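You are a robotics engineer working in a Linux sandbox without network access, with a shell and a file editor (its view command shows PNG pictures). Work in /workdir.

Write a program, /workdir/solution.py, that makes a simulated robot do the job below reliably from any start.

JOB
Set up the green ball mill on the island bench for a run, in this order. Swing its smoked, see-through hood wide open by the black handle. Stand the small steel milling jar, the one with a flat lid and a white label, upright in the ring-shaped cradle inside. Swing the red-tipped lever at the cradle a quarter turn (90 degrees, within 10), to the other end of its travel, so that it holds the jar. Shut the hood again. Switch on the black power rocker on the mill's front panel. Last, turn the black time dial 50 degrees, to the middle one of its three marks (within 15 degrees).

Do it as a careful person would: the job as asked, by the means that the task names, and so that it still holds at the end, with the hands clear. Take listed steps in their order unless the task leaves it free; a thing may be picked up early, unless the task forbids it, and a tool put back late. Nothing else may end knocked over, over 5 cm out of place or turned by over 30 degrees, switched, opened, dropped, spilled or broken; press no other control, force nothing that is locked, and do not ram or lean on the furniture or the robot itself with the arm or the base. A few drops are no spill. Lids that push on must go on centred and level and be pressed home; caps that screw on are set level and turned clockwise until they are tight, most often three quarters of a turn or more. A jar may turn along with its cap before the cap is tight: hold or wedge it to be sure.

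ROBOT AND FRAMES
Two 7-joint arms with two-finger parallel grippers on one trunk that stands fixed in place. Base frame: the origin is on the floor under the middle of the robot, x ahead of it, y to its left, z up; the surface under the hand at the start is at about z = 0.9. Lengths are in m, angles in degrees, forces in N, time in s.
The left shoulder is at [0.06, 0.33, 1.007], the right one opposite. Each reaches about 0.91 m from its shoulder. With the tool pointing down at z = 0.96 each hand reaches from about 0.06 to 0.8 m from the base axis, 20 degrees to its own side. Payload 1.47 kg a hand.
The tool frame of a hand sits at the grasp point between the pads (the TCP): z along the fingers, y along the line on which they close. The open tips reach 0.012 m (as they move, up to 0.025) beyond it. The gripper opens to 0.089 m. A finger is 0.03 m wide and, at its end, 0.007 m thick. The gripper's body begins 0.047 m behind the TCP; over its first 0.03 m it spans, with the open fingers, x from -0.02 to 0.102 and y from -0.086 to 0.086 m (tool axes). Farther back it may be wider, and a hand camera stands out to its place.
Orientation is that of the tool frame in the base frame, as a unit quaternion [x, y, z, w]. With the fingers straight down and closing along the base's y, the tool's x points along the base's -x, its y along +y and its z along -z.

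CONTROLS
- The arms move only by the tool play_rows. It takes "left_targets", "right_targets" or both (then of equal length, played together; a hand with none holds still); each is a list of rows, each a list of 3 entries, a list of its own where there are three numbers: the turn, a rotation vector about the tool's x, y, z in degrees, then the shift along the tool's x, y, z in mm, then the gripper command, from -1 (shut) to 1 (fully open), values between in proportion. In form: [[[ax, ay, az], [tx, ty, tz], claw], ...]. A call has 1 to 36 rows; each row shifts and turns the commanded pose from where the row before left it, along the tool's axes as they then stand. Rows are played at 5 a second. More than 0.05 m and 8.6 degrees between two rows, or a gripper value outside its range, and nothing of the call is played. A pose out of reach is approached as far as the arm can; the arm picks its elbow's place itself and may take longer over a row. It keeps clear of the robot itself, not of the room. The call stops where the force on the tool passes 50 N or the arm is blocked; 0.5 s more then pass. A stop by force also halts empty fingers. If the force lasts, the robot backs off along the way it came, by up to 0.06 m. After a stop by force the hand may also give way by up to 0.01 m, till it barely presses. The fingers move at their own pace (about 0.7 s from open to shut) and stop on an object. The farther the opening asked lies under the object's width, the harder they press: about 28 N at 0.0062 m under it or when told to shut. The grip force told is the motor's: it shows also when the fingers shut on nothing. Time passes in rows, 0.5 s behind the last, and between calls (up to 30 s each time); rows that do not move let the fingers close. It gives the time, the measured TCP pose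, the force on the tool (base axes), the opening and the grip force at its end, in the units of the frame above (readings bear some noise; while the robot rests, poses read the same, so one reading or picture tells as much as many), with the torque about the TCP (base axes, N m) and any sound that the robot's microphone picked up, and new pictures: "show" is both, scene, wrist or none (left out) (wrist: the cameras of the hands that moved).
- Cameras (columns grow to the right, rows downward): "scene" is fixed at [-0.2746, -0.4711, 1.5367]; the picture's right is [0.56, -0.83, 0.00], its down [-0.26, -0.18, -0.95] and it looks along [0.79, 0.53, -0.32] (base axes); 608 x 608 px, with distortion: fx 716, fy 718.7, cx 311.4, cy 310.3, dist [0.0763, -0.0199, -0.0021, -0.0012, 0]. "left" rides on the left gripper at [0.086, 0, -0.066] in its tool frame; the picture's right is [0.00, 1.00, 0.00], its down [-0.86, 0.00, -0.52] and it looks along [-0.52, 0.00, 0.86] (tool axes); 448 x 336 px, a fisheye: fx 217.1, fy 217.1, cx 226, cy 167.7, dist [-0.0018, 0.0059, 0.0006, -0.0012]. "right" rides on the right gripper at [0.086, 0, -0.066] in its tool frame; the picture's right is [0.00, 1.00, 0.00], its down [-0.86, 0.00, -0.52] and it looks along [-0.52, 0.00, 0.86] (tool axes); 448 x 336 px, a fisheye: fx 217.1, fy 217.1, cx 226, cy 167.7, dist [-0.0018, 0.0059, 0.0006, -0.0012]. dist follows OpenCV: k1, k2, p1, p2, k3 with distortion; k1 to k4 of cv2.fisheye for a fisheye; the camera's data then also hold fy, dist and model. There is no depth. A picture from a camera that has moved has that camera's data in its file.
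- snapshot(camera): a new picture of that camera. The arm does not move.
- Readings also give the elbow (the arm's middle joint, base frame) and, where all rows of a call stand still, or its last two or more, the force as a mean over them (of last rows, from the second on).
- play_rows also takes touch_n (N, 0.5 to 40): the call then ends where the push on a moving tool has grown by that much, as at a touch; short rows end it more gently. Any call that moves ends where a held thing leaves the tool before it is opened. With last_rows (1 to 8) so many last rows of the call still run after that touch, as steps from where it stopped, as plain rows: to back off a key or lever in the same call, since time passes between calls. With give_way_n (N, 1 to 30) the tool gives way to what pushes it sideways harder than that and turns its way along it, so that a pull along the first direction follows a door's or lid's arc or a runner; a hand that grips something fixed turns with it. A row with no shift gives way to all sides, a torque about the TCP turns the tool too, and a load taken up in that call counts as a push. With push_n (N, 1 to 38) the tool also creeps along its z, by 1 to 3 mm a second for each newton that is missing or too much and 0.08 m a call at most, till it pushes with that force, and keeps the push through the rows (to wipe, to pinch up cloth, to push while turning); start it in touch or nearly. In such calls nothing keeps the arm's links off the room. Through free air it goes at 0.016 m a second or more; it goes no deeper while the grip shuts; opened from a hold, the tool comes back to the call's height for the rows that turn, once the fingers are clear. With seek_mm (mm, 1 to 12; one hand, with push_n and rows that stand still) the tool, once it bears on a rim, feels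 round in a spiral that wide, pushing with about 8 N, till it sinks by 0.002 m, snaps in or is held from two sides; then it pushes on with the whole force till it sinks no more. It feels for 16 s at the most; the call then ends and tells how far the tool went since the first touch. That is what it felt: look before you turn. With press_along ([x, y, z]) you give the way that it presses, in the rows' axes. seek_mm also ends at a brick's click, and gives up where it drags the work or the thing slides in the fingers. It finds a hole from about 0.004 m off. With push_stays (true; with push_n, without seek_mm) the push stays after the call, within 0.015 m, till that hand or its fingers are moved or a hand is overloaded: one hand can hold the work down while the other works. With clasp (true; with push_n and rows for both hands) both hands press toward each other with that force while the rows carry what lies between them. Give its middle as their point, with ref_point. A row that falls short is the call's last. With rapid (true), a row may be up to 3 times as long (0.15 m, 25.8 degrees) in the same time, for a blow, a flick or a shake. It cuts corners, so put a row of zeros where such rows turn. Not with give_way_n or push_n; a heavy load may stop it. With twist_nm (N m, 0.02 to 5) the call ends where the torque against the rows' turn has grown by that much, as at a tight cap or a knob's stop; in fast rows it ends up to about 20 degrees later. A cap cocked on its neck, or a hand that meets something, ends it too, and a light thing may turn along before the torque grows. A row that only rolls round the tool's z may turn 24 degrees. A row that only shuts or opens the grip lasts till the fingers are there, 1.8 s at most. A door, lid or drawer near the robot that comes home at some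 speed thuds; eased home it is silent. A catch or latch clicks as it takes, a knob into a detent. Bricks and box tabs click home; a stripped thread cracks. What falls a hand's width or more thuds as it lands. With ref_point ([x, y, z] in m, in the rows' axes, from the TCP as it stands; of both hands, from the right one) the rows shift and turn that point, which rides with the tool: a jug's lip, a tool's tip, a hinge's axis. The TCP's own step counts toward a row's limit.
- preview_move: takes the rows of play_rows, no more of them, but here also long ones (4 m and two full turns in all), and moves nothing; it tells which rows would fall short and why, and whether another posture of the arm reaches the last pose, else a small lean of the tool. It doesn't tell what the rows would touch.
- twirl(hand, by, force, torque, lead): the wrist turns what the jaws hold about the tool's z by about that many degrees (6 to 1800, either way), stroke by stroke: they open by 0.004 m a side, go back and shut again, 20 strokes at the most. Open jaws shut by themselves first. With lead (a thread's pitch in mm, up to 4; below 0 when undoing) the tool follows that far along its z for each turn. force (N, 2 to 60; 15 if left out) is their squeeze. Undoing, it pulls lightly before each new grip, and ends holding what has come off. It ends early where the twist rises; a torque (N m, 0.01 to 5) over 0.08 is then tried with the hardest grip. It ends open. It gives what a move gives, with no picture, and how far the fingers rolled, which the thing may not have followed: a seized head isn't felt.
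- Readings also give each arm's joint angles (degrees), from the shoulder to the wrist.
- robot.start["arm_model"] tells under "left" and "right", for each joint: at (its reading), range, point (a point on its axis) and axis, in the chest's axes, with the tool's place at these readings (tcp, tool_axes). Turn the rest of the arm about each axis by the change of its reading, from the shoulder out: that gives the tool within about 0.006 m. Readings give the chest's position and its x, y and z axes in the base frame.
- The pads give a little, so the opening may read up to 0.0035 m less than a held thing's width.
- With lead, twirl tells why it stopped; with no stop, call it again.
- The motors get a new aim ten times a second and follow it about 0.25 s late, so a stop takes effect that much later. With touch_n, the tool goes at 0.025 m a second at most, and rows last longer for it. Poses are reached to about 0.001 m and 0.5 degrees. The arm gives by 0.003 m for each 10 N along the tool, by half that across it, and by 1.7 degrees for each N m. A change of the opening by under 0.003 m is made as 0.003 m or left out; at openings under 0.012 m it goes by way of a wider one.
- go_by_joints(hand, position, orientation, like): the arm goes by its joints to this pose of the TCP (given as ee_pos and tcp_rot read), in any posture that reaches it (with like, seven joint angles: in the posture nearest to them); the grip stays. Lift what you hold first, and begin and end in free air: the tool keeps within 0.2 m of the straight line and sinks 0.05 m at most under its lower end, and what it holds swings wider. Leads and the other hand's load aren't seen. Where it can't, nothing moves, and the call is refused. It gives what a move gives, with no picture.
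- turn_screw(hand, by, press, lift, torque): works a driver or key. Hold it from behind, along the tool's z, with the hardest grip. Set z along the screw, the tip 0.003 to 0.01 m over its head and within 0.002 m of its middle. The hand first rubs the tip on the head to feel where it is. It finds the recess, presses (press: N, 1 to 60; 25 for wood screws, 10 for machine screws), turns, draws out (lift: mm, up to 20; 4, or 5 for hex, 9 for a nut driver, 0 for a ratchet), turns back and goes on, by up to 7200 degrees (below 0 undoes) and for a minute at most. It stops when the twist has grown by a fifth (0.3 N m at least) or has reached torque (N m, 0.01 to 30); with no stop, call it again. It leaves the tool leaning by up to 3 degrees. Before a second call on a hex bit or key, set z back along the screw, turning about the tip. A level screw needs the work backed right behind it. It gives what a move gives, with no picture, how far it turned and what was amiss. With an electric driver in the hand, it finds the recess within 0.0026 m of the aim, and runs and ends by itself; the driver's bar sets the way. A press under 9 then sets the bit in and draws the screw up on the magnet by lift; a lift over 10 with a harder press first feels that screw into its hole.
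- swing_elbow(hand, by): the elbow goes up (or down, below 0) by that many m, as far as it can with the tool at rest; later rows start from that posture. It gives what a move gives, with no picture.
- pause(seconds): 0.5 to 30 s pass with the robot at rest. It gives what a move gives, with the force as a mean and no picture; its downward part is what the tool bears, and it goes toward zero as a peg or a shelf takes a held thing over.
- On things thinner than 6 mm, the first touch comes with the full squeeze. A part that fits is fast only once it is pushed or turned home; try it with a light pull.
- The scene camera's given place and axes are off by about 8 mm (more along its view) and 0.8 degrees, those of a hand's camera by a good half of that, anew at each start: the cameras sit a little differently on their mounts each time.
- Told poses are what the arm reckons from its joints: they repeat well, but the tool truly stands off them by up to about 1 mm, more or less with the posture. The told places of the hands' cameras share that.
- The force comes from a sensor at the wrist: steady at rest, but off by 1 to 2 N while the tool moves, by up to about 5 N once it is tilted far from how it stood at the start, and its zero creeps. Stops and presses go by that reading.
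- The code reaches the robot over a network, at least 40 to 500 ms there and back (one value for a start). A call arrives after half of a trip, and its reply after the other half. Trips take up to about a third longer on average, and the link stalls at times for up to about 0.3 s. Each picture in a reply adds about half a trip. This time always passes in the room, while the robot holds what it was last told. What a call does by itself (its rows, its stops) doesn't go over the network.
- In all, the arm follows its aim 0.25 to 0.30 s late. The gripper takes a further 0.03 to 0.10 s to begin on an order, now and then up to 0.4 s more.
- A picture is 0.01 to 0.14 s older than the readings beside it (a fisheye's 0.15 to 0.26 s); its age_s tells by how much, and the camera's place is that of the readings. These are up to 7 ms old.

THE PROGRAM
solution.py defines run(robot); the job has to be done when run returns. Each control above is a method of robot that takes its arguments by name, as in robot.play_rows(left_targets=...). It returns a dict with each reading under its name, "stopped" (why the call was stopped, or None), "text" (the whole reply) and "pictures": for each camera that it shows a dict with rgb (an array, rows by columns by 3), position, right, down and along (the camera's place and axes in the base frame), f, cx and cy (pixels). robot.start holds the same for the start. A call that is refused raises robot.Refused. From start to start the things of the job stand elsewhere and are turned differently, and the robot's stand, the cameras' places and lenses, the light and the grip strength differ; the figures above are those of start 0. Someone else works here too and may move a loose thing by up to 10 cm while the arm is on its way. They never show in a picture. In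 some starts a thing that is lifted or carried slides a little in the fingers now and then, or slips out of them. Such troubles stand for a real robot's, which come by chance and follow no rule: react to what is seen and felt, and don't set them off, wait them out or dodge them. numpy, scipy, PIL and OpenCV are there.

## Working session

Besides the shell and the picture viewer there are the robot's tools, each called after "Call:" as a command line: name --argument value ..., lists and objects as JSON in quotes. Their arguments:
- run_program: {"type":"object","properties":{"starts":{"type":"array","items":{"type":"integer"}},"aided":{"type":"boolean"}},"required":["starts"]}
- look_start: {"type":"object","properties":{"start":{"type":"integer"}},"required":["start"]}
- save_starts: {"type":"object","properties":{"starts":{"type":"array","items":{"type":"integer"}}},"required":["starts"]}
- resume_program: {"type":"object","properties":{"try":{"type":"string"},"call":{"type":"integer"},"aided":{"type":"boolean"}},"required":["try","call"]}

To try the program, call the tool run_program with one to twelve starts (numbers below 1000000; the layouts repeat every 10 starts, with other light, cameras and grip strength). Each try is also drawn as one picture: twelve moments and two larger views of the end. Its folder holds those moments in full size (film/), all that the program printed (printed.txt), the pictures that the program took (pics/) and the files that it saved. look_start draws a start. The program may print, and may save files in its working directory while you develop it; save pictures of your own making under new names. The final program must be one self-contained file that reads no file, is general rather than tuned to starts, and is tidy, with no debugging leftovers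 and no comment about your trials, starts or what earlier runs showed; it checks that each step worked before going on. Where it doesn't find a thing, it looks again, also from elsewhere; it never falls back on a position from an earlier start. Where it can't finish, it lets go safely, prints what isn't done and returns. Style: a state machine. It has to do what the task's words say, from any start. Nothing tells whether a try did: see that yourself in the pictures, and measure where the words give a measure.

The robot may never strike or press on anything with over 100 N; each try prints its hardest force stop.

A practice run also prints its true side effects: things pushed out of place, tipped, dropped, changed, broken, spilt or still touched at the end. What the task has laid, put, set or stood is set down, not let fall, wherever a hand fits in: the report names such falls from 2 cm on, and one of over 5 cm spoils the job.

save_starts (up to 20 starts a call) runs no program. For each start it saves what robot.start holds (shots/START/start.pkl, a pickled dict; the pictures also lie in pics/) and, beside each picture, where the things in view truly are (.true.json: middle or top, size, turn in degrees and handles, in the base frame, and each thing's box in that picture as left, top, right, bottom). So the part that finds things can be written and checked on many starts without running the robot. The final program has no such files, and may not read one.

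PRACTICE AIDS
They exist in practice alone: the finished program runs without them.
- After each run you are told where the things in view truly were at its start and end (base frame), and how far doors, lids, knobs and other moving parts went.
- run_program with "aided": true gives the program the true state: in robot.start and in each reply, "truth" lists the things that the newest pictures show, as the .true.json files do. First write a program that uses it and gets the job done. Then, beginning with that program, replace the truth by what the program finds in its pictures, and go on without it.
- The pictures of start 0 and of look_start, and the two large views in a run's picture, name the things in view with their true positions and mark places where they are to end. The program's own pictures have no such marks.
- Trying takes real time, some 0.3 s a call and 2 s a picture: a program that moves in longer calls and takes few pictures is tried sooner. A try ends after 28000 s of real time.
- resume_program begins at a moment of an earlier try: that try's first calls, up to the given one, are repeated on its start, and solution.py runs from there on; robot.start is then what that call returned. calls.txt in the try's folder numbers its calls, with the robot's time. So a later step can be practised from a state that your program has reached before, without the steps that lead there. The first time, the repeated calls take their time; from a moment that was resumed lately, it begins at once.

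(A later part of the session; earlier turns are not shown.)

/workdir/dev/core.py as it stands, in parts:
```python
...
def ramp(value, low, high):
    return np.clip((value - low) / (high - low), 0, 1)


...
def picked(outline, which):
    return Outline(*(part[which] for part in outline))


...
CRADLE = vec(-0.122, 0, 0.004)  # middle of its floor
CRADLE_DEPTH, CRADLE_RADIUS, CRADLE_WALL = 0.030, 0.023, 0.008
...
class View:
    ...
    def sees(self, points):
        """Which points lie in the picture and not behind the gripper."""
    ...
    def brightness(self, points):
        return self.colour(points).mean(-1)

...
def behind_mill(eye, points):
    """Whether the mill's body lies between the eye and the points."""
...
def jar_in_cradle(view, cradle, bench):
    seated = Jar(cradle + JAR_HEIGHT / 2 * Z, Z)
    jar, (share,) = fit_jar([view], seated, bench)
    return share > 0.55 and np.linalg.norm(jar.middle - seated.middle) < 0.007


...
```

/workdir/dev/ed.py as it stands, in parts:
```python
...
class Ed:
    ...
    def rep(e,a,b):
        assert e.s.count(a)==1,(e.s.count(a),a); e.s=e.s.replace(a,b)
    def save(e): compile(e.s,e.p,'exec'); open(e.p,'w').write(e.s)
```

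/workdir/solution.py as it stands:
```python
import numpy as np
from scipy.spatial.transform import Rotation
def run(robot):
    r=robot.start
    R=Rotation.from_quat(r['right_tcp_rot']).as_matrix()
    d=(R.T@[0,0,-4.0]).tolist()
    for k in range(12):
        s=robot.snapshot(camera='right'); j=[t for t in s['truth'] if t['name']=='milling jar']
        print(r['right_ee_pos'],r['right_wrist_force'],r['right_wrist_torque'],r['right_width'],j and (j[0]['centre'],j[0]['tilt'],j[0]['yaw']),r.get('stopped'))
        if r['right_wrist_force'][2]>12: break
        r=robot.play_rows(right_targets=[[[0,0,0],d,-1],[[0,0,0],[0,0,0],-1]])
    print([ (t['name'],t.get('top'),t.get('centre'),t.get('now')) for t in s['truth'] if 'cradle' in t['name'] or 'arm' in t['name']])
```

```bash
cd /workdir && sed -n '850,$p' dev/core.py; cat mk.sh; cat dev/wrap.py dev/sab.py; cat dev/t26.py
```

```text
    A lying one is stood up by a grip from its lid's end and half a roll of the hand,
    so it lies best with the lid toward the arm.
    """
    if stands(axis):
        return 0 if axis[2] > 0 else 4
    askew = np.degrees(np.arccos(np.clip(axis @ rot(Z, 25) @ -X, -1, 1)))
    return 1 + max(askew - 20, 0) / 90


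def ranked_turns(jar):
    """Grips, each with a last pitch, yaw and roll, that leave the jar better placed on the deck; the best first."""
    at_spot = np.linalg.norm(jar.middle[:2] - DECK_SPOT[:2]) < 0.03
    ranked = []
    for cost, grip in ranked_grips(jar, (70, 60, 45, 35, 25), least_room=0):
        held = in_hand(jar, jar_grip(jar, grip.pitch, grip.yaw))
        endings = [(grip.pitch, 45, 0)] if jar.axis[2] > 0.7 else [
            (90 - grip.pitch if roll else grip.pitch, yaw, roll)
            for roll, yaw in product((0, 180, -180), range(-60, 121, 20))]
        for pitch, yaw, roll in endings:
            work = work_left(aim(pitch, yaw, roll) @ held.axis)
            if work < work_left(jar.axis) + (-0.1 if at_spot else 0.1):
                strain = 0.4 * abs(yaw - 25) + (20 + 1.5 * (55 - pitch) if roll else 0)
                ranked.append((100 * work + cost + strain, grip, (pitch, yaw, roll)))
    return [plan[1:] for plan in sorted(ranked)]


# ---------------------------------------------------------------- the job

class State(Enum):
    RAISE_HANDS = "raise the hands"
    FIND_MILL = "find the mill"
    OPEN_HOOD = "open the hood"
    CHECK_CRADLE = "see what is in the cradle"
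    FIND_JAR = "find the jar"
    TURN_JAR = "turn the jar upright"
    PICK_JAR = "pick up the jar"
    SEAT_JAR = "stand the jar in the cradle"
    SWING_LEVER = "swing the lever"
    SHUT_HOOD = "shut the hood"
    SWITCH_ON = "switch on the power"
    CHANGE_HANDS = "bring the left hand to the panel"
    TURN_DIAL = "turn the time dial"
    CLEAR_HANDS = "take the hands away"
    DONE = "done"


STEPS_ASKED = (State.OPEN_HOOD, State.SEAT_JAR, State.SWING_LEVER, State.SHUT_HOOD, State.SWITCH_ON, State.TURN_DIAL)
JAR_STATES = (State.FIND_JAR, State.TURN_JAR, State.PICK_JAR, State.SEAT_JAR)
MOST_SETBACKS, MOST_VISITS = 4, 16  # for each state


class Job:
    """Each state is a method that does its step, checks it and names the next state."""

    def __init__(self, robot):
        self.robot = robot
        self.left, self.right = Arm(robot, "left"), Arm(robot, "right")
        self.visits, self.setbacks = Counter(), Counter()
        self.hindered = set()  # grips on the way to which the hand met something
        self.bench = self.cradle = self.jar = self.grip = self.held = None

    def run(self):
        state = State.RAISE_HANDS
        while state is not State.DONE and self.visits[state] < MOST_VISITS:
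            self.visits[state] += 1
            try:
                state = getattr(self, state.name.lower())()
            except (Setback, self.robot.Refused) as why:
                print(f"Could not {state.value}: {why}")
                self.make_safe(self.left if state is State.TURN_DIAL else self.right)
                self.setbacks[state] += 1
                if self.setbacks[state] >= MOST_SETBACKS:
                    break
                state = State.CHECK_CRADLE if state in JAR_STATES else state
        undone = [step.value for step in list(State)[list(State).index(state):] if step in STEPS_ASKED]
        print(f"Not done: {', '.join(undone)}." if undone else "The mill is set up for a run.")

    def make_safe(self, arm):
        """Set the jar down if it is held, let go and draw back."""
        try:
            if arm is self.right and arm.holds(JAR_WIDTHS):
                arm.move(backed(arm.pose, 0, up=BENCH_Z - arm.pose.position[2]), step=0.004, touch=5)
            arm.let_go()
        except (Setback, self.robot.Refused) as why:
            print(f"Could not draw back: {why}")

    # ------------------------------------------------------------ finding the mill

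    def raise_hands(self):
        for arm in (self.left, self.right):
            position, axes = arm.pose
            arm.move(Pose(vec(*position[:2], max(position[2], 1.31)), axes), Pose(RAISED[arm.side], axes))
            arm.turn_to(aim(90))
        return State.FIND_MILL

    def find_mill(self):
        arm, tries = self.right, self.setbacks[State.FIND_MILL]
        arm.frame = np.zeros(4)
        for pose in FIRST_LOOKS[tries:] + FIRST_LOOKS[:tries]:
            arm.move(pose, opening=FULL_OPENING)
            views = [arm.look()]
            frame, match = search_mill(views[0])
            if match > 0.45:
                frame, mount, share = fit_panel(views, frame, np.zeros(6))
                if share > 0.6:
                    break
        else:
            raise Setback("no front panel is seen")
        for pose in SURVEY_LOOKS:
            arm.frame, arm.mount = frame, mount
            if arm.reaches(pose):
                arm.move(pose)
                views.append(arm.look())
                frame, mount, share = fit_panel(views, frame, mount)
                if share < 0.6:
                    raise Setback("the views of the panel disagree")
        if len(views) < 3:
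            raise Setback("the panel can't be seen from enough sides")
        arm.frame, arm.mount = frame, mount
        self.bench = bench_colour(views)
        return State.OPEN_HOOD

    # ------------------------------------------------------------ the hood

    def see_hood(self):
        """The hood's angle, seen from here or else from farther off; exactly that of a stop if it is there."""
        angle = hood_angle(self.right.look())
        for pose in (backed(handle_grip(a, 20), 0.09) for a in (50, 25, 0)):
            if angle is None:
                self.right.move(pose)
                angle = hood_angle(self.right.look())
        if angle is None:
            raise Setback("the hood's handle is not seen")
        return 0 if angle < 1 else HOOD_OPEN if angle > HOOD_OPEN - 3 else angle

    def swing_hood(self, goal, force):
        """Take the handle, swing the hood to a stop, easing it home with this force, and let go."""
        arm, way = self.right, np.sign(goal - HOOD_OPEN / 2)
        start = self.see_hood()
        pitch = next((p for p in (30, 22) if arm.reaches(backed(handle_grip(HOOD_OPEN, p), -0.012))), 14)
        arm.move(backed(handle_grip(start, pitch), 0.05), opening=0.03)
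        if arm.move(handle_grip(start, pitch), step=0.008, touch=8):
            raise Setback("the fingers met something at the handle")
        arm.grip(0)
        if not arm.holds(HANDLE_WIDTHS):
            raise Setback("the fingers missed the handle")
        near = goal - way * min(6, abs(goal - start))
        swing = [handle_grip(a, pitch) for a in np.linspace(start, near, 2 + int(abs(near - start) / 2.3))]
        arm.move(*swing[1:], since=swing[0])
        arm.move(*(handle_grip(a, pitch) for a in np.linspace(near, goal + 3 * way, 26)[1:]),
                 since=swing[-1], touch=force)
        arm.let_go()
        if self.see_hood() != goal:
            raise Setback("the hood is not at its stop")

    def open_hood(self):
        self.swing_hood(HOOD_OPEN, force=8 + 8 * self.setbacks[State.OPEN_HOOD])
        self.right.move(BESIDE_OPEN_HOOD)
        return State.CHECK_CRADLE

    def shut_hood(self):
        if not self.setbacks[State.SHUT_HOOD]:
            self.right.move(BESIDE_OPEN_HOOD, opening=0.03)
        self.swing_hood(0, force=8 + 8 * self.setbacks[State.SHUT_HOOD])
        return State.SWITCH_ON

    # ------------------------------------------------------------ the jar

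    def travel(self, goal, opening):
        """Take the empty right hand to a pose, by a detour if the straight way is tight."""
        arm = self.right
        if arm.pose.axes[2, 0] < 0:
            arm.move(backed(arm.pose, 0, up=0.04))
            arm.turn_to(aim(55, 25))
        enough = min(0.015, room_for_hand([arm.pose], opening), room_for_hand([goal], opening)) - 0.002
        detours = [[], [LOW_IN_FRONT], [HIGH_IN_FRONT], [LOW_IN_FRONT, HIGH_IN_FRONT], [HIGH_IN_FRONT, LOW_IN_FRONT]]
        detour = max(detours, key=lambda via: min(room_for_hand([arm.pose, *via, goal], opening), enough))
        arm.move(*detour, goal, opening=opening)

    def views_from(self, poses):
        """Go to those of the poses that are free and in reach, one by one, and look from each."""
        for pose in poses:
            if room_for_hand([pose], FULL_OPENING) > 0.01 and self.right.reaches(pose):
                self.travel(pose, FULL_OPENING)
                yield self.right.look()

    def check_cradle(self):
        for view in self.views_from(DECK_LOOKS):
            cradle = empty_cradle(view)
            if cradle is not None:
                self.cradle = cradle
                return State.FIND_JAR
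            if self.cradle is not None and jar_in_cradle(view, self.cradle, self.bench):
                return State.SWING_LEVER
        if self.cradle is None:
            raise Setback("the cradle's ring is not seen")
        return State.FIND_JAR

    def find_jar(self):
        here = self.right.pose.position
        for first in self.views_from(sorted(JAR_LOOKS, key=lambda pose: np.linalg.norm(pose.position - here))):
            guess = spot_jar([first], self.bench)
            if guess is not None:
                closer = [backed(Pose(guess.middle, aim(pitch, yaw)), 0.12, up=0.04)
                          for pitch, yaw in product((42, 60), (30, 65, -5))]
                second = next(self.views_from(closer), None)
                self.jar = second and spot_jar([first, second], self.bench)
                if self.jar is not None:
                    return State.PICK_JAR if self.jar.axis[2] > 0.7 else State.TURN_JAR
        raise Setback("the jar is not seen")

    def jar_still_there(self):
        """Look at the jar from close by and correct its pose; false if it has gone."""
        jar, (share,) = fit_jar([self.right.look()], self.jar, self.bench)
        if share > 0.5:
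            self.jar = jar
        return share > 0.5

    def take_jar(self, grip):
        """Close the fingers on the jar; false, with the hand drawn back, if it is no longer there."""
        arm = self.right
        self.travel(way_to_jar(self.jar, grip.pitch, grip.yaw)[0], grip.opening)
        if not self.jar_still_there():
            return False
        way = way_to_jar(self.jar, grip.pitch, grip.yaw)
        met_something = arm.move(*way[1:], step=0.008, touch=6)
        if met_something:
            self.hindered.add(grip)
        if met_something or not self.jar_still_there():
            arm.move(way[0])
            return False
        arm.grip(0)
        if not arm.holds(JAR_WIDTHS):
            raise Setback("the fingers missed the jar")
        middle, axis = in_hand(self.jar, arm.pose)
        self.grip, self.held = grip, Jar(middle * (1, 0, 1), axis)
        return True

    def carry(self, way, step=0.03):
        self.right.move(*way, step=step)
        if not self.right.holds(JAR_WIDTHS):
            raise Setback("the jar has left the fingers")

    def put_on_deck(self, pitch, yaw, roll):
        way = way_round(self.held, pitch, yaw, roll)
        self.carry(way)
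        self.right.move(backed(on_deck(self.held, way[-1].axes), 0, up=-0.008), step=0.003, touch=5)
        self.right.let_go()
        return State.FIND_JAR

    def turn_jar(self):
        arm, jar, within_reach = self.right, self.jar, {}
        for grip, ending in ranked_turns(jar)[:150]:
            way = way_to_jar(jar, grip.pitch, grip.yaw)
            held = in_hand(jar, way[-1])
            turning = way_to_deck(jar, held, grip)[-1:] + way_round(held, *ending) + [on_deck(held, aim(*ending))]
            if grip not in within_reach:
                within_reach[grip] = grip not in self.hindered and arm.reaches(*way)
            if (within_reach[grip] and room_for_hand(turning, grip.opening) > 0.003
                    and arm.reaches(*way, *way_to_deck(jar, held, grip), *turning)):
                if not self.take_jar(grip):
                    return State.FIND_JAR
                self.carry(way_to_deck(self.jar, self.held, grip))
                return self.put_on_deck(*ending)
        raise Setback("no grip on the jar is free and in reach")

    def pick_jar(self):
        for _, grip in ranked_grips(self.jar, (60, 52), least_room=0.005)[:30]:
            if grip not in self.hindered and self.right.reaches(backed(jar_grip(self.jar, *grip[:2]), -0.01)):
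                return State.SEAT_JAR if self.take_jar(grip) else State.FIND_JAR
        return State.TURN_JAR

    def grip_is_sound(self):
        """Look at the held jar and allow for a small slide; false if it has slid far."""
        position, axes = self.right.pose
        expected = Jar(position + axes @ self.held.middle, Z)
        jar, (share,) = fit_jar([self.right.look()], expected, self.bench, freedom=(0.01, 0.01, 0.01))
        slide = jar.middle - expected.middle
        if share < 0.35 or np.linalg.norm(slide) > 0.01:
            return False
        if np.linalg.norm(slide[:2]) > 0.0025:
            self.held = Jar(self.held.middle + (slide * (1, 1, 0)) @ axes * (1, 0, 1), self.held.axis)
        return True

    def seat_jar(self):
        arm, pitch = self.right, self.grip.pitch
        self.carry(way_to_deck(self.jar, self.held, self.grip))
        if not self.grip_is_sound():
            return self.put_on_deck(pitch, 45, 0)
        seat = carrying(self.held, self.cradle + JAR_HEIGHT / 2 * Z, aim(pitch, SEATING_YAW))
        above = backed(seat, 0, up=CRADLE_DEPTH + 0.014)
        beside = Pose(above.position + 0.07 * Y, above.axes)
        self.carry([beside, above], step=0.02)
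        for force in (5, 9):
            if arm.holds(JAR_WIDTHS) and arm.pose.position[2] - seat.position[2] > 0.004:
                arm.move(backed(seat, 0, up=-0.008), step=0.003, touch=force)
        if arm.holds(JAR_WIDTHS) and arm.pose.position[2] - seat.position[2] > 0.018:
            self.carry([above, beside], step=0.02)
            return self.put_on_deck(pitch, 45, 0)
        if arm.holds(JAR_WIDTHS):
            arm.grip(arm.width + 0.012)
        arm.move(backed(arm.pose, 0.015, up=0.045), step=0.015)
        return State.CHECK_CRADLE

    # ------------------------------------------------------------ lever, rocker and dial

    def see_lever(self):
        for view in self.views_from(DECK_LOOKS):
            angle = lever_angle(view)
            if angle is not None:
                return angle
        raise Setback("the lever's red tip is not seen")

    def swing_lever(self):
        arm, start = self.right, self.see_lever()
        near = max(start, LEVER_SET - 10)
        arm.move(backed(lever_push(start - 14), 0.01, up=0.035), opening=0)
        arm.move(lever_push(start - 14), step=0.01)
        swing = [lever_push(a) for a in np.arange(start - 10, near, 4)]
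        arm.move(*swing)
        arm.move(*(lever_push(a) for a in np.arange(near, LEVER_SET + 26, 1.5)),
                 since=swing[-1], touch=8 + 8 * self.setbacks[State.SWING_LEVER])
        arm.move(backed(lever_push(LEVER_SET - 20), 0, up=0.005), step=0.01)
        arm.move(backed(arm.pose, 0.01, up=0.03))
        if self.see_lever() < LEVER_SET - 5:
            raise Setback("the lever is not at the end of its travel")
        return State.SHUT_HOOD

    def switch_on(self):
        arm = self.right
        for force in (6, 14, 24, 36):
            arm.move(rocker_push(0.08), opening=0)
            arm.move(rocker_push(ROCKER_HEIGHT + 0.006), step=0.02)
            arm.move(rocker_push(ROCKER_HEIGHT - 0.018), step=0.0007, touch=force)
            arm.move(rocker_push(0.08), step=0.02)
            if display_lit(arm.look()):
                return State.CHANGE_HANDS
        raise Setback("the display stays blank")

    def change_hands(self):
        self.right.move(HIGH_IN_FRONT, in_frame(self.right.frame, RIGHT_ASIDE))
        arm = self.left
        arm.frame = self.right.frame
        arm.move(in_frame(arm.frame, LEFT_AHEAD), opening=0.05)
        for pose in (DIAL_LOOKS[0], backed(DIAL_LOOKS[0], 0.03, up=0.03)):
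            arm.move(pose)
            _, mount, share = fit_panel([arm.look()], arm.frame, np.zeros(6), frame_known=True)
            if share > 0.6:
                arm.mount = mount
                return State.TURN_DIAL
        raise Setback("the left camera doesn't find the panel")

    def see_pointer(self):
        """The pointer's angle from the middle mark, as the mean of the looks that show it."""
        angles = []
        for pose in DIAL_LOOKS:
            self.left.move(pose, opening=0.05)
            angles.append(pointer_angle(self.left.look()))
        if angles == [None] * len(angles):
            raise Setback("the dial's pointer is not seen")
        return np.mean([angle for angle in angles if angle is not None])

    def turn_dial(self):
        arm, start = self.left, self.see_pointer()
        if abs(start) < 7:
            return State.CLEAR_HANDS
        turn = DIAL_TURN if abs(start + DIAL_TURN) < 10 else -np.clip(start, -DIAL_TURN, DIAL_TURN)
        arm.move(backed(dial_grip(-turn / 2), 0.045))
        if arm.move(dial_grip(-turn / 2), step=0.008, touch=8):
            raise Setback("the fingers met something at the dial")
        arm.grip(0)
        if not arm.holds(DIAL_WIDTHS):
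            raise Setback("the fingers missed the dial")
        arm.move(dial_grip(turn / 2), turn=4)
        arm.let_go()
        return State.TURN_DIAL

    def clear_hands(self):
        self.left.move(DIAL_LOOKS[0], in_frame(self.left.frame, LEFT_AHEAD))
        return State.DONE


def run(robot):
    Job(robot).run()
#!/bin/sh
# usage: mk.sh [mode]   (mode: practice disturbances from dev/sab.py)
cd /workdir && (cat dev/core.py; sed "s/MODE_HERE/'$1'/" dev/wrap.py; [ -n "$1" ] && cat dev/sab.py) > solution.py; python3 -c "import ast;ast.parse(open('solution.py').read())"


# ================= development wrapper =================
import pickle as _pk, time as _tm, traceback as _tb, io as _io, contextlib as _cl, random as _rn
np.set_printoptions(precision=4, suppress=True, linewidth=200)
_MODE=MODE_HERE
def _short(x):
    if isinstance(x,Jar): return f'Jar({np.round(x.middle,4)},{np.round(x.axis,2)})'
    if isinstance(x,(tuple,list)): return '('+', '.join(_short(a) for a in x)+')'
    if isinstance(x,(float,np.floating)): return f'{x:.3f}'
    return str(x)
_depth=[0]
def _logged(name,f,args=False):
    def g(*a,**k):
        _depth[0]+=1
        try: r=f(*a,**k)
        finally: _depth[0]-=1
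        if name!='fit_jar' or _depth[0]<=_depth[1]: print('  ',name,_short(a[1:]) if args else '','->',_short(r))
        return r
    return g
_depth.append(0)
for _n in 'search_mill fit_panel hood_angle lever_angle empty_cradle display_lit pointer_angle spot_jar'.split(): globals()[_n]=_logged(_n,globals()[_n])
_fj=fit_jar
def fit_jar(views,jar,*a,**k):
    r=_fj(views,jar,*a,**k)
    if _depth[0]==0: print('   fit_jar',_short(r),'shift',np.round(r[0].middle-jar.middle,4))
    return r
def _state(name,f):
    def g(s,*a):
        print('STATE' if not a else '  do',name,_short(a) if a else ''); _now[0]=name if not a else _now[0]; _now[1]=s
        return f(s,*a)
    return g
_now=[None,None]
for _s in State:
    if _s is not State.DONE: setattr(Job,_s.name.lower(),_state(_s.name,getattr(Job,_s.name.lower())))
for _n in ('take_jar','put_on_deck'): setattr(Job,_n,_state(_n,getattr(Job,_n)))
class _Proxy:
    def __init__(s, r): s._r=r; s.start=r.start; s.Refused=r.Refused; s.log=[('start',{},r.start)]; s.n=0
    def __getattr__(s, name):
        f=getattr(s._r,name)
        def g(**k):
            s.n+=1
            rep=f(**k); s.log.append((name,k,rep))
            if name=='play_rows':
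                h='left' if 'left_targets' in k else 'right'
                heard=[l for l in rep['text'].split('\n') if l.startswith('heard')]
                print(f"   #{s.n} {h[0]} n{len(k[h+'_targets'])} t{rep['time_s']} p{rep[h+'_ee_pos']} F{rep[h+'_wrist_force']} w{rep[h+'_width']} g{rep[h+'_grip_force']} q{[round(a) for a in rep[h+'_joint angles']]}", *heard, (rep['stopped'] or '').replace('stopped in ','').replace('the force on the tool changed by as much as was asked','TOUCH').split('; the commanded')[0][:120])
            elif name=='preview_move':
                if 'short' in rep['text']: print(f'   #{s.n} preview',rep['text'][:140].replace('\n',' '))
            elif name=='snapshot':
                T={t['name']:t for t in rep.get('truth') or []}
                j=T.get('milling jar')
                print(f'   #{s.n} snap',{n.split()[-1]:T[n].get('now') for n in T if 'mill ' in n and 'now' in T[n] and 'button' not in n and 'arm' not in n}, (j['centre'],j['tilt'],j['yaw']) if j else '')
            return rep
        return g
_run=run
def run(robot):
    p=_Proxy(robot); t0=_tm.process_time(); buf=_io.StringIO()
    try:
        with _cl.redirect_stdout(buf):
            if _MODE: _sabotage(p)
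            _run(p)
    except Exception: print(_tb.format_exc()); raise
    finally:
        _pk.dump(p.log,open('log.pkl','wb')); open('dev.txt','w').write(buf.getvalue())
        L=buf.getvalue().splitlines()
        for l in [l for l in L if l.startswith(('Could','Not done','The ','SAB'))][-6:]: print(l[:150])
        print('calls',p.n,'cpu',round(_tm.process_time()-t0,1))

def _sabotage(p):
    """Practice only: let the jar go in an awkward pose, to exercise the recovery."""
    import os
    rng=np.random.default_rng(int.from_bytes(os.urandom(4),'little'))
    done=[0]; carry=Job.carry; pick=Job.pick_jar
    mode=_MODE.split('+')[0]
    def pick45(s):
        if done[0]: return pick(s)
        for _,grip in ranked_grips(s.jar,(45,),0.005):
            if s.right.reaches(backed(jar_grip(s.jar,grip.pitch,grip.yaw),-0.01)):
                _now[0]='PICK_JAR'
                return State.SEAT_JAR if s.take_jar(grip) else State.FIND_JAR
        return pick(s)
    if mode.startswith('lay'): Job.pick_jar=pick45
    def bad(s,way,step=0.03):
        arm=s.right
        if done[0] or _now[0]!='SEAT_JAR': return carry(s,way,step)
        done[0]=1
        if mode=='drop':      # anywhere on the way, at speed
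            seat=carrying(s.held,s.cradle+(JAR_HEIGHT/2+CRADLE_DEPTH+0.014)*Z,aim(s.grip.pitch,SEATING_YAW))
            full=cut_up([arm.pose,*way,Pose(seat.position+0.07*Y,seat.axes),seat],step,8)
            k=int(rng.integers(2,len(full)-1))
            if k>25: arm.move(*full[1:k-10],step=0.05,turn=8.5); full=[arm.pose]+full[k-10:]; k=11
            rows=arm.rows(full[:k+3])
            for r in rows['right_targets'][k-1:]: r[2]=0.25
            print('SAB drop at',np.round(full[k].position,3))
            arm.reading=p.play_rows(**{'right_targets':rows['right_targets'][:36]}); arm.grip(0)
        else:                  # laid on its side at a chosen place and heading
            deck=mode=='laydeck' or mode=='lay' and rng.random()<0.5
            arm.move(*way); q=90-s.grip.pitch
            for _ in range(40):
                yaw=rng.uniform(-40,100); roll=rng.choice([-180,180])
                place=vec(rng.uniform(-.19,-.11),rng.uniform(.09,.16),DECK_Z+JAR_RADIUS) if deck else vec(rng.uniform(-.355,-.325),rng.uniform(0.0,.30),BENCH_Z+JAR_RADIUS)
                axes=aim(q,yaw,roll); turning=way_round(s.held,q,25,roll)
                via=[] if deck else [carrying(s.held,vec(-.36,place[1],0.05),aim(q,25,roll))]
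                via+=[carrying(s.held,place+0.03*Z,axes),carrying(s.held,place,axes)]
                if room_for_hand(turning+via,0.06)>0.003 and arm.reaches(*turning,*via): break
            else: print('SAB no plan'); return
            arm.move(*turning,*via[:-1]); arm.move(backed(via[-1],0,up=-0.008),step=0.003,touch=5)
            print('SAB lay',np.round(place,3),np.round(axes@s.held.axis,2))
            arm.let_go()
            if 'pics' in _MODE:
                _now[0]='PICS'; print('STATE PICS')
                list(s.views_from(JAR_LOOKS+[backed(Pose(place,aim(a,b)),0.12,up=0.04) for a,b in ((42,30),(42,65),(60,-5))]))
        raise Setback('SAB let go')
    Job.carry=bad
    if 'full' not in _MODE:
        Job.swing_lever=lambda s:(print('SAB seated'),State.DONE)[1]
    if 'pics' in _MODE:
        chk=Job.check_cradle
        Job.check_cradle=lambda s:State.DONE if done[0] else chk(s)
from replay import *
ims=[]
for d in ('runs/013_start40','runs/013_start59','runs/013_start50'):
    L=Log(d); k=0
    for n in L.R[7:]:
        j=L.truth[n].get('milling jar'); v=L.views[n]
        if not j or L.truth[n].get('mill hood',{}).get('now',80)<70 or L.truth[n].get('mill jar clamp',{}).get('now',0)>5: continue
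        t=L.local(j['centre']); dist=np.linalg.norm(t-v.eye)
        if dist>0.27 or (dist>0.2 and t[2]<0): continue
        jar,(sh,)=fit_jar([v],Jar(t,Z),L.bench)
        face=np.vstack([circle(jar.middle+JAR_HEIGHT/2*Z,r,X,Y,12).points for r in (0.005,0.010,0.015)])
        print(d[-2:],n,t.round(3),round(dist,2),'share',round(sh,2),'rough',v.brightness(face).std().round(3),'grey',grey_top(v,jar.middle,Z,L.bench).round(2),(jar.middle-t).round(4))
        if k<5 and len(ims)<12 and (dist<0.15 or t[2]>0): ims.append(draw(v,[jar_outline(jar,v.eye).points],t+0.02*Z,S=2 if dist<.15 else 4,size=300)); k+=1
while len(ims)%4: ims.append(ims[0]*0)
cv2.imwrite('v/close.png',np.vstack([np.hstack(ims[i:i+4]) for i in range(0,len(ims),4)]))
```

```bash
cd /workdir && cat dev/ed.py; cat dev/t21.py; python3 - <<'E'
import sys; sys.path.insert(0,'dev')
from ed import Ed
e=Ed()
e.rep('''    return ramp(view.brightness(face).std(), 0.08, 0.04)
''','''    nearness = min(np.linalg.norm(jar.middle - view.eye) / 0.25, 1)  # from close by its shading shows
    return ramp(view.brightness(face).std() * nearness, 0.08, 0.04)
''')
e.rep('''def stands(axis):
''','''def in_cradle(points):
    return ((np.linalg.norm(points[:, :2] - CRADLE[:2], axis=1) < CRADLE_RADIUS + 0.003)
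            & (points[:, 2] < CRADLE[2] + CRADLE_DEPTH + 0.002))


def stands(axis):
''')
e.rep('''            outline = picked(outline, view.sees(outline.points) & ~behind_mill(view.eye, outline.points))
''','''            hidden = behind_mill(view.eye, outline.points) | in_cradle(outline.points)
            outline = picked(outline, view.sees(outline.points) & ~hidden)
''')
e.save()
E
cd dev && python3 t26.py 2>&1 | tail -40
```

```text
"""tiny editing helpers for core.py"""
class Ed:
    def __init__(e,p='/workdir/dev/core.py'): e.p=p; e.s=open(p).read()
    def sub(e,a,b,new):
        assert e.s.count(a)==1,(e.s.count(a),a)
        i=e.s.index(a); j=e.s.index(b,i); e.s=e.s[:i]+new+e.s[j:]
    def rep(e,a,b):
        assert e.s.count(a)==1,(e.s.count(a),a); e.s=e.s.replace(a,b)
    def save(e): compile(e.s,e.p,'exec'); open(e.p,'w').write(e.s)
"""single-view scores of the true jar and of the best false one"""
from replay import *
import multiprocessing as mp, os
def load(f):
    bench,it=pickle.load(open(f,'rb'))
    for n,st,v,j in it:
        v.rgb=v.rgb.astype(np.float32); v.log=cv2.GaussianBlur(np.log(v.rgb+8),(0,0),0.9)
    return bench,it
def one(f):
    bench,it=load(f); out=[]; seen=[]
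    for n,st,v,j in it:
        if v.opening<0.085: continue
        t=j['local'] if j else vec(9,9,9)
        if np.linalg.norm(t-CRADLE-0.029*Z)<0.01: continue
        key=np.r_[v.eye,t]
        if any(np.abs(key-k).max()<0.01 for k in seen): continue
        seen.append(key)
        t0=time.process_time()
        fits=[fit_jar([v],Jar(jar.middle,s*jar.axis),bench) for jar in search_jar([v],bench) for s in (1,-1)]
        fits.sort(key=lambda f:-f[1][0])
        good=[f for f in fits if np.linalg.norm(f[0].middle-t)<0.009]
        bad=[f for f in fits if np.linalg.norm(f[0].middle-t)>0.05]
        vis=bool(v.sees(t+vec(0,0,.02)) and not behind_mill(v.eye,t[None])[0])
        out.append((os.path.basename(f)[:-4],n,t,np.linalg.norm(t-v.eye),vis,j and j['tilt'],good[0] if good else None,bad[0] if bad else None,fits[0] if fits else None,time.process_time()-t0))
    return out
if __name__=='__main__':
    with mp.Pool(2) as p: R=sum(p.map(one,sorted(glob.glob('cache/*.pkl'))),[])
    G=[r for r in R if r[4] and r[3]<0.5]
    g=np.array([r[6][1][0] if r[6] else 0 for r in G]); b=np.array([r[7][1][0] if r[7] else 0 for r in R])
    print(len(G),'true',np.percentile(g,[0,5,10,25,50,90]).round(2),len(R),'false',np.percentile(b,[50,75,90,95,100]).round(2),'cpu',np.mean([r[9] for r in R]).round(2))
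    for r in G:
        if not r[6] or r[6][1][0]<0.62 or r[8] is not r[6]: print(r[0],r[1],r[2].round(3),f'd{r[3]:.2f} tilt',r[5],'good',round(r[6][1][0],2) if r[6] else None,'best',r[8] and (r[8][0].middle.round(3),r[8][0].axis.round(1),round(r[8][1][0],2)))
    for r in sorted(R,key=lambda r:-(r[7][1][0] if r[7] else 0))[:8]: print('false',r[0],r[1],r[7][0].middle.round(3),r[7][0].axis.round(1),round(r[7][1][0],2))
Traceback (most recent call last):
  File "/workdir/dev/t26.py", line 4, in <module>
    L=Log(d); k=0
  File "/workdir/dev/replay.py", line 9, in __init__
    s.d=d; s.calls=pickle.load(open(d+'/log.pkl','rb')); s.start=int(d.rstrip('/').split('start')[-1]); s.P=vec(*PIV[s.start%10],1.04)
                               ~~~~^^^^^^^^^^^^^^^^^^^
FileNotFoundError: [Errno 2] No such file or directory: 'runs/013_start40/log.pkl'
```

```bash
cd /workdir && python3 dev/t26.py 2>&1 | tail -40
```

```text
40 41 [-0.301  0.307 -0.111] 0.2 share 1.0 rough 0.019 grey 1.0 [0.0002 0.0004 0.    ]
40 43 [-0.301  0.307 -0.111] 0.14 share 0.87 rough 0.042 grey 1.0 [ 0.0015  0.0001 -0.    ]
40 46 [-0.159  0.129  0.04 ] 0.14 share 0.75 rough 0.048 grey 1.0 [ 0.0019  0.0008 -0.    ]
40 54 [-0.123  0.002  0.033] 0.22 share 0.82 rough 0.008 grey 1.0 [-0.0017 -0.0001 -0.    ]
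40 57 [-0.123  0.002  0.033] 0.23 share 0.83 rough 0.01 grey 1.0 [0.0004 0.0003 0.    ]
40 60 [-0.123  0.002  0.033] 0.25 share 0.79 rough 0.006 grey 1.0 [-0.0023 -0.0004  0.    ]
40 76 [-0.123  0.002  0.033] 0.22 share 0.71 rough 0.011 grey 1.0 [-0.0012 -0.0009 -0.    ]
40 79 [-0.123  0.002  0.033] 0.22 share 0.74 rough 0.009 grey 1.0 [-0.0013 -0.0002 -0.    ]
59 43 [-0.329  0.289 -0.111] 0.14 share 0.85 rough 0.032 grey 1.0 [ 0.0003  0.0004 -0.    ]
59 46 [-0.162  0.129  0.04 ] 0.14 share 0.72 rough 0.048 grey 1.0 [ 0.001   0.0006 -0.    ]
59 53 [-0.122 -0.001  0.033] 0.22 share 0.76 rough 0.013 grey 1.0 [-0.003   0.0021  0.    ]
59 56 [-0.122 -0.001  0.033] 0.23 share 0.74 rough 0.008 grey 1.0 [-0.0025  0.001   0.    ]
59 59 [-0.122 -0.001  0.033] 0.26 share 0.76 rough 0.008 grey 1.0 [-0.0028  0.0001  0.    ]
59 75 [-0.122 -0.001  0.033] 0.22 share 0.8 rough 0.015 grey 1.0 [-0.003   0.0022  0.    ]
59 78 [-0.122 -0.001  0.033] 0.22 share 0.81 rough 0.015 grey 1.0 [-0.0032  0.002   0.    ]
50 41 [-0.3    0.308 -0.111] 0.2 share 0.83 rough 0.029 grey 1.0 [ 0.0004 -0.0009  0.    ]
50 43 [-0.3    0.308 -0.111] 0.14 share 0.76 rough 0.049 grey 1.0 [ 0.0008 -0.0001 -0.    ]
50 46 [-0.16   0.13   0.041] 0.14 share 0.84 rough 0.049 grey 1.0 [ 0.0012 -0.0001 -0.    ]
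50 53 [-0.123 -0.     0.033] 0.22 share 0.8 rough 0.013 grey 1.0 [-0.0005  0.0023 -0.    ]
50 56 [-0.123 -0.     0.033] 0.22 share 0.66 rough 0.012 grey 1.0 [-0.0003  0.0001 -0.    ]
```

```bash
cd /workdir && sed -i 's/return share > 0.55 and np.linalg.norm(jar.middle - seated.middle)/return share > 0.45 and np.linalg.norm(jar.middle - seated.middle)/' dev/core.py && python3 dev/t21.py 2>&1 | tail -30; ./mk.sh lay
```

```text
93 true [0.   0.62 0.7  0.76 0.87 0.96] 141 false [0.35 0.4  0.44 0.47 0.62] cpu 1.92
010_start32 35 [-0.34   0.152 -0.111] d0.35 tilt 0 good None best (array([-0.098,  0.207,  0.019]), array([ 0.,  0., -1.]), np.float64(0.38))
012_start50 47 [-0.211  0.287 -0.111] d0.24 tilt 0 good 0.59 best (array([-0.211,  0.286, -0.111]), array([0., 0., 1.]), np.float64(0.59))
012_start52 69 [-0.168  0.143  0.011] d0.36 tilt 87 good 0.33 best (array([-0.175,  0.137,  0.011]), array([0.8, 0.6, 0. ]), np.float64(0.35))
012_start55 58 [-0.165  0.119  0.01 ] d0.23 tilt 87 good 0.57 best (array([-0.166,  0.121,  0.011]), array([-0.9, -0.4,  0. ]), np.float64(0.57))
012_start55 67 [-0.165  0.119  0.01 ] d0.34 tilt 87 good 0.41 best (array([-0.167,  0.11 ,  0.011]), array([-1. , -0.2,  0. ]), np.float64(0.41))
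false 011_start44 61 [-0.289  0.497 -0.119] [1.  0.2 0. ] 0.62
false 011_start44 41 [-0.047 -0.155  0.019] [0. 0. 1.] 0.54
false 008_start24 31 [-0.091  0.298 -0.119] [-1.  -0.1  0. ] 0.51
false 011_start42 38 [-0.41   0.524 -0.111] [ 0.  0. -1.] 0.51
false 012_start55 32 [-0.259  0.336 -0.111] [0. 0. 1.] 0.5
false 011_start44 44 [-0.414  0.517 -0.111] [0. 0. 1.] 0.49
false 011_start44 35 [-0.217  0.296 -0.119] [ 1.  -0.1  0. ] 0.47
false 008_start22 31 [-0.199  0.3   -0.119] [-1.  -0.1  0. ] 0.47
```

Call:
run_program --starts '[61,62,63,64]' --aided true

```text
start 61: the program ran to its end; ended at 99 s after 54 calls; force stops 0; side effects: none; picture: runs/015_start61/film.png
truly, at the start (base frame, m): mill hood middle [0.612, -0.14, 1.103], turned to -0.0 degrees (shut 0.0, open 80.0); milling jar middle [0.413, 0.159, 0.929], turned 89.0 degrees; ball mill power switch middle [0.456, -0.04, 0.987], turned to -7.0 degrees (shut -7.0, open 7.0); ball mill time dial middle [0.45, -0.25, 0.984], turned to -0.0 degrees (shut 0.0, open 100.0); pellet press pump handle middle [0.519, 0.22, 1.182], turned to -0.0 degrees (shut 0.0, open 30.0); pellet press release valve middle [0.456, 0.3, 0.957], turned to 90.0 degrees (shut 0.0, open 90.0); stirring rod middle [0.34, 0.3, 0.903], turned -88.0 degrees; pellet press ram middle [0.6, 0.36, 1.016], slid to -0.0 (shut 0.0, open 0.012); pellet die middle [0.37, 0.55, 0.935], turned -90.0 degrees; polished weld mount middle [0.36, 0.64, 0.909], turned -90.0 degrees
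truly, at the end (base frame, m): mill hood middle [0.765, -0.14, 1.159], turned to 80.0 degrees (shut 0.0, open 80.0); milling jar middle [0.6, -0.139, 1.073], turned 126.0 degrees; mill cradle top [0.6, -0.14, 1.044], turned -90.0 degrees; mill jar clamp middle [0.576, -0.19, 1.111], turned to 0.0 degrees (shut 0.0, open 90.0); ball mill power switch middle [0.456, -0.04, 0.987], turned to -7.0 degrees (shut -7.0, open 7.0); ball mill time dial middle [0.45, -0.25, 0.984], turned to -0.0 degrees (shut 0.0, open 100.0); mill arm middle [0.608, -0.148, 1.052], slid to 0.0 (shut -0.008, open 0.008); ball mill start button middle [0.458, -0.312, 0.986], slid to -0.0 (shut 0.0, open 0.003); micro spatula middle [0.36, -0.224, 0.901], turned -84.0 degrees; pellet press pump handle middle [0.519, 0.22, 1.182], turned to -0.0 degrees (shut 0.0, open 30.0); pellet die middle [0.37, 0.55, 0.935], turned -90.0 degrees
truly, parts that move: mill hood turns from 0 (shut) to 80 (open) degrees: -0 at the start, -0 to 80 on the way, 80 at the end; ball mill power switch turns from -7 (shut) to 7 (open) degrees: -7 at the start, -7 to -7 on the way, -7 at the end; ball mill time dial turns from 0 (shut) to 100 (open) degrees: -0 at the start, -0 to -0 on the way, -0 at the end; pellet press pump handle turns from 0 (shut) to 30 (open) degrees: -0 at the start, -0 to -0 on the way, -0 at the end; pellet press release valve turns from 0 (shut) to 90 (open) degrees: 90 at the start, 90 to 90 on the way, 90 at the end; pellet press ram slides from 0 (shut) to 12 (open) mm: -0 at the start, -0 to -0 on the way, -0 at the end; ball mill start button slides from 0 (shut) to 3 (open) mm: -0 at the start, -0 to -0 on the way, -0 at the end; mill jar clamp turns from 0 (shut) to 90 (open) degrees: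 0 at the start, 0 to 0 on the way, 0 at the end
SAB no plan
SAB seated
The mill is set up for a run.
calls 54 cpu 7.5

start 62: the program ran to its end; ended at 138 s after 82 calls; force stops 0; side effects: none; picture: runs/015_start62/film.png
truly, at the start (base frame, m): mill hood middle [0.562, -0.09, 1.103], turned to -0.0 degrees (shut 0.0, open 80.0); milling jar middle [0.333, 0.063, 0.929], turned 78.0 degrees; ball mill power switch middle [0.406, 0.01, 0.987], turned to -7.0 degrees (shut -7.0, open 7.0); ball mill time dial middle [0.4, -0.2, 0.984], turned to -0.0 degrees (shut 0.0, open 100.0); pellet press pump handle middle [0.469, 0.27, 1.182], turned to -0.0 degrees (shut 0.0, open 30.0); ball mill start button middle [0.408, -0.262, 0.986], slid to -0.0 (shut 0.0, open 0.003); pellet press release valve middle [0.406, 0.35, 0.957], turned to 90.0 degrees (shut 0.0, open 90.0); powder vial middle [0.31, -0.402, 0.93], turned -90.0 degrees; pellet press ram middle [0.55, 0.41, 1.016], slid to -0.0 (shut 0.0, open 0.012); stirring rod middle [0.29, 0.35, 0.903], turned -88.0 degrees; micro spatula middle [0.31, -0.174, 0.901], turned -84.0 degrees; balance pan middle [0.546, -0.57, 0.993], turned -90.0 degrees; pellet die middle [0.32, 0.6, 0.935], turned -90.0 degrees; lab balance tare button middle [0.426, -0.63, 0.961], slid to -0.0 (shut 0.0, open 0.002); lab balance side door middle [0.545, -0.671, 1.092], slid to 0.0 (shut 0.0, open 0.108)
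truly, at the end (base frame, m): mill hood middle [0.715, -0.09, 1.159], turned to 80.0 degrees (shut 0.0, open 80.0); milling jar middle [0.524, 0.046, 1.059], turned 167.0 degrees; mill cradle top [0.55, -0.09, 1.044], turned -90.0 degrees; mill jar clamp middle [0.526, -0.14, 1.111], turned to 0.0 degrees (shut 0.0, open 90.0); ball mill power switch middle [0.406, 0.01, 0.987], turned to -7.0 degrees (shut -7.0, open 7.0); ball mill time dial middle [0.4, -0.2, 0.984], turned to -0.0 degrees (shut 0.0, open 100.0); mill arm middle [0.558, -0.098, 1.052], slid to 0.0 (shut -0.008, open 0.008); pellet press pump handle middle [0.469, 0.27, 1.182], turned to -0.0 degrees (shut 0.0, open 30.0); ball mill start button middle [0.408, -0.262, 0.986], slid to -0.0 (shut 0.0, open 0.003); micro spatula middle [0.31, -0.174, 0.901], turned -84.0 degrees; pellet press release valve middle [0.406, 0.35, 0.957], turned to 90.0 degrees (shut 0.0, open 90.0); pellet die middle [0.32, 0.6, 0.935], turned -90.0 degrees; stirring rod middle [0.29, 0.35, 0.903], turned -88.0 degrees; pellet press ram middle [0.55, 0.41, 1.016], slid to -0.0 (shut 0.0, open 0.012)
truly, parts that move: mill hood turns from 0 (shut) to 80 (open) degrees: -0 at the start, -0 to 80 on the way, 80 at the end; ball mill power switch turns from -7 (shut) to 7 (open) degrees: -7 at the start, -7 to -7 on the way, -7 at the end; ball mill time dial turns from 0 (shut) to 100 (open) degrees: -0 at the start, -0 to -0 on the way, -0 at the end; pellet press pump handle turns from 0 (shut) to 30 (open) degrees: -0 at the start, -0 to -0 on the way, -0 at the end; ball mill start button slides from 0 (shut) to 3 (open) mm: -0 at the start, -0 to -0 on the way, -0 at the end; pellet press release valve turns from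 0 (shut) to 90 (open) degrees: 90 at the start, 90 to 90 on the way, 90 at the end; pellet press ram slides from 0 (shut) to 12 (open) mm: -0 at the start, -0 to -0 on the way, -0 at the end; lab balance tare button slides from 0 (shut) to 2 (open) mm: -0 at the start, -0 to -0 on the way, -0 at the end
Could not draw back: the right arm fell short of its pose
Could not see what is in the cradle: the right arm fell short of its pose
Could not draw back: the right arm fell short of its pose
Could not see what is in the cradle: the right arm fell short of its pose
Could not draw back: the right arm fell short of its pose
Not done: stand the jar in the cradle, swing the lever, shut the hood, switch on the power, turn the time dial.
calls 82 cpu 13.9

start 63: the program ran to its end; ended at 402 s after 338 calls; force stops 0; side effects: none; picture: runs/015_start63/film.png
truly, at the start (base frame, m): mill hood middle [0.562, -0.04, 1.103], turned to -0.0 degrees (shut 0.0, open 80.0); milling jar middle [0.328, 0.162, 0.929], turned -78.0 degrees; ball mill power switch middle [0.406, 0.06, 0.987], turned to -7.0 degrees (shut -7.0, open 7.0); ball mill time dial middle [0.4, -0.15, 0.984], turned to -0.0 degrees (shut 0.0, open 100.0); pellet press pump handle middle [0.469, 0.32, 1.182], turned to -0.0 degrees (shut 0.0, open 30.0); pellet press ram middle [0.55, 0.46, 1.016], slid to -0.0 (shut 0.0, open 0.012); ball mill start button middle [0.408, -0.212, 0.986], slid to -0.0 (shut 0.0, open 0.003); pellet press release valve middle [0.406, 0.4, 0.957], turned to 90.0 degrees (shut 0.0, open 90.0); powder vial middle [0.31, -0.448, 0.93], turned -90.0 degrees; stirring rod middle [0.29, 0.4, 0.903], turned -88.0 degrees; balance pan middle [0.546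, -0.52, 0.993], turned -90.0 degrees; lab balance tare button middle [0.426, -0.58, 0.961], slid to -0.0 (shut 0.0, open 0.002); lab balance side door middle [0.545, -0.621, 1.092], slid to 0.0 (shut 0.0, open 0.108); micro spatula middle [0.31, -0.124, 0.901], turned -84.0 degrees
truly, at the end (base frame, m): mill hood middle [0.715, -0.04, 1.159], turned to 80.0 degrees (shut 0.0, open 80.0); milling jar middle [0.55, -0.04, 1.073], turned -18.0 degrees; mill jar clamp middle [0.526, -0.09, 1.111], turned to 0.0 degrees (shut 0.0, open 90.0); ball mill power switch middle [0.406, 0.06, 0.987], turned to -7.0 degrees (shut -7.0, open 7.0); ball mill time dial middle [0.4, -0.15, 0.984], turned to -0.0 degrees (shut 0.0, open 100.0); mill arm middle [0.558, -0.048, 1.052], slid to 0.0 (shut -0.008, open 0.008); ball mill start button middle [0.408, -0.212, 0.986], slid to -0.0 (shut 0.0, open 0.003); pellet press pump handle middle [0.469, 0.32, 1.182], turned to -0.0 degrees (shut 0.0, open 30.0); micro spatula middle [0.31, -0.124, 0.901], turned -84.0 degrees; pellet press release valve middle [0.406, 0.4, 0.957], turned to 90.0 degrees (shut 0.0, open 90.0); stirring rod middle [0.29, 0.4, 0.903], turned -88.0 degrees; pellet press ram middle [0.55, 0.46, 1.016], slid to -0.0 (shut 0.0, open 0.012)
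truly, parts that move: mill hood turns from 0 (shut) to 80 (open) degrees: -0 at the start, -0 to 80 on the way, 80 at the end; ball mill power switch turns from -7 (shut) to 7 (open) degrees: -7 at the start, -7 to -7 on the way, -7 at the end; ball mill time dial turns from 0 (shut) to 100 (open) degrees: -0 at the start, -0 to -0 on the way, -0 at the end; pellet press pump handle turns from 0 (shut) to 30 (open) degrees: -0 at the start, -0 to -0 on the way, -0 at the end; pellet press ram slides from 0 (shut) to 12 (open) mm: -0 at the start, -0 to -0 on the way, -0 at the end; ball mill start button slides from 0 (shut) to 3 (open) mm: -0 at the start, -0 to -0 on the way, -0 at the end; pellet press release valve turns from 0 (shut) to 90 (open) degrees: 90 at the start, 90 to 90 on the way, 90 at the end; lab balance tare button slides from 0 (shut) to 2 (open) mm: -0 at the start, -0 to -0 on the way, -0 at the end
SAB lay [-0.137  0.147  0.011] [-0.95  0.33 -0.  ]
Could not stand the jar in the cradle: SAB let go
Could not turn the jar upright: no grip on the jar is free and in reach
SAB seated
The mill is set up for a run.
calls 338 cpu 84.5

start 64: the program ran to its end; ended at 177 s after 102 calls; force stops 0; side effects: none; picture: runs/015_start64/film.png
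truly, at the start (base frame, m): mill hood middle [0.662, -0.09, 1.103], turned to -0.0 degrees (shut 0.0, open 80.0); milling jar middle [0.398, 0.058, 0.929], turned 178.0 degrees; ball mill power switch middle [0.506, 0.01, 0.987], turned to -7.0 degrees (shut -7.0, open 7.0); ball mill time dial middle [0.5, -0.2, 0.984], turned to 0.0 degrees (shut 0.0, open 100.0); pellet press pump handle middle [0.569, 0.27, 1.182], turned to -0.0 degrees (shut 0.0, open 30.0); pellet press release valve middle [0.506, 0.35, 0.957], turned to 90.0 degrees (shut 0.0, open 90.0); ball mill start button middle [0.508, -0.262, 0.986], slid to -0.0 (shut 0.0, open 0.003); pellet press ram middle [0.65, 0.41, 1.016], slid to -0.0 (shut 0.0, open 0.012); stirring rod middle [0.39, 0.35, 0.903], turned -88.0 degrees; powder vial middle [0.41, -0.467, 0.93], turned -90.0 degrees; micro spatula middle [0.41, -0.174, 0.901], turned -84.0 degrees; pellet die middle [0.42, 0.6, 0.935], turned -90.0 degrees; lab balance tare button middle [0.526, -0.63, 0.961], slid to -0.0 (shut 0.0, open 0.002)
truly, at the end (base frame, m): mill hood middle [0.815, -0.09, 1.159], turned to 79.9 degrees (shut 0.0, open 80.0); milling jar middle [0.65, -0.089, 1.073], turned -151.0 degrees; mill cradle top [0.65, -0.09, 1.044], turned -90.0 degrees; mill jar clamp middle [0.626, -0.14, 1.111], turned to 0.0 degrees (shut 0.0, open 90.0); ball mill power switch middle [0.506, 0.01, 0.987], turned to -7.0 degrees (shut -7.0, open 7.0); ball mill time dial middle [0.5, -0.2, 0.984], turned to 0.0 degrees (shut 0.0, open 100.0); mill arm middle [0.658, -0.098, 1.052], slid to 0.0 (shut -0.008, open 0.008); ball mill start button middle [0.508, -0.262, 0.986], slid to -0.0 (shut 0.0, open 0.003); micro spatula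 middle [0.41, -0.174, 0.901], turned -84.0 degrees; pellet press pump handle middle [0.569, 0.27, 1.182], turned to -0.0 degrees (shut 0.0, open 30.0)
truly, parts that move: mill hood turns from 0 (shut) to 80 (open) degrees: -0 at the start, -0 to 79.9 on the way, 79.9 at the end; ball mill power switch turns from -7 (shut) to 7 (open) degrees: -7 at the start, -7 to -7 on the way, -7 at the end; ball mill time dial turns from 0 (shut) to 100 (open) degrees: 0 at the start, 0 to 0 on the way, 0 at the end; pellet press pump handle turns from 0 (shut) to 30 (open) degrees: -0 at the start, -0 to -0 on the way, -0 at the end; pellet press release valve turns from 0 (shut) to 90 (open) degrees: 90 at the start, 90 to 90 on the way, 90 at the end; ball mill start button slides from 0 (shut) to 3 (open) mm: -0 at the start, -0 to -0 on the way, -0 at the end; pellet press ram slides from 0 (shut) to 12 (open) mm: -0 at the start, -0 to -0 on the way, -0 at the end; lab balance tare button slides from 0 (shut) to 2 (open) mm: -0 at the start, -0 to -0 on the way, -0 at the end
SAB lay [-0.184  0.154  0.011] [-0.97 -0.22  0.  ]
Could not stand the jar in the cradle: SAB let go
SAB seated
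The mill is set up for a run.
calls 102 cpu 20.7
```

```bash
cd /workdir && cat sum.sh; W=230 ./sum.sh runs/015_start62 | sed -n '/SEAT_JAR/,$p' | head -70
```

```text
#!/bin/sh
# short view of a try's dev log
for d in "$@"; do echo "== $d"; grep -v '^   #' $d/dev.txt | grep -v 'fit_panel\|search_mill\|empty_cradle' | sed 's/^ *//; s/STATE /\n/; s/  -> /:/; s/\([^0-9]\)0\.\([0-9]\)/\1.\2/g' | tr '\n' ' ' | sed 's/  */ /g' | cut -c1-${W:-2600}; echo; done
```

```bash
cd /workdir && W=200 ./sum.sh runs/015_start63 | sed -n '/SAB lay/,$p' | grep -v preview | head -150; grep -c preview runs/015_start63/dev.txt
```

```text
26
```

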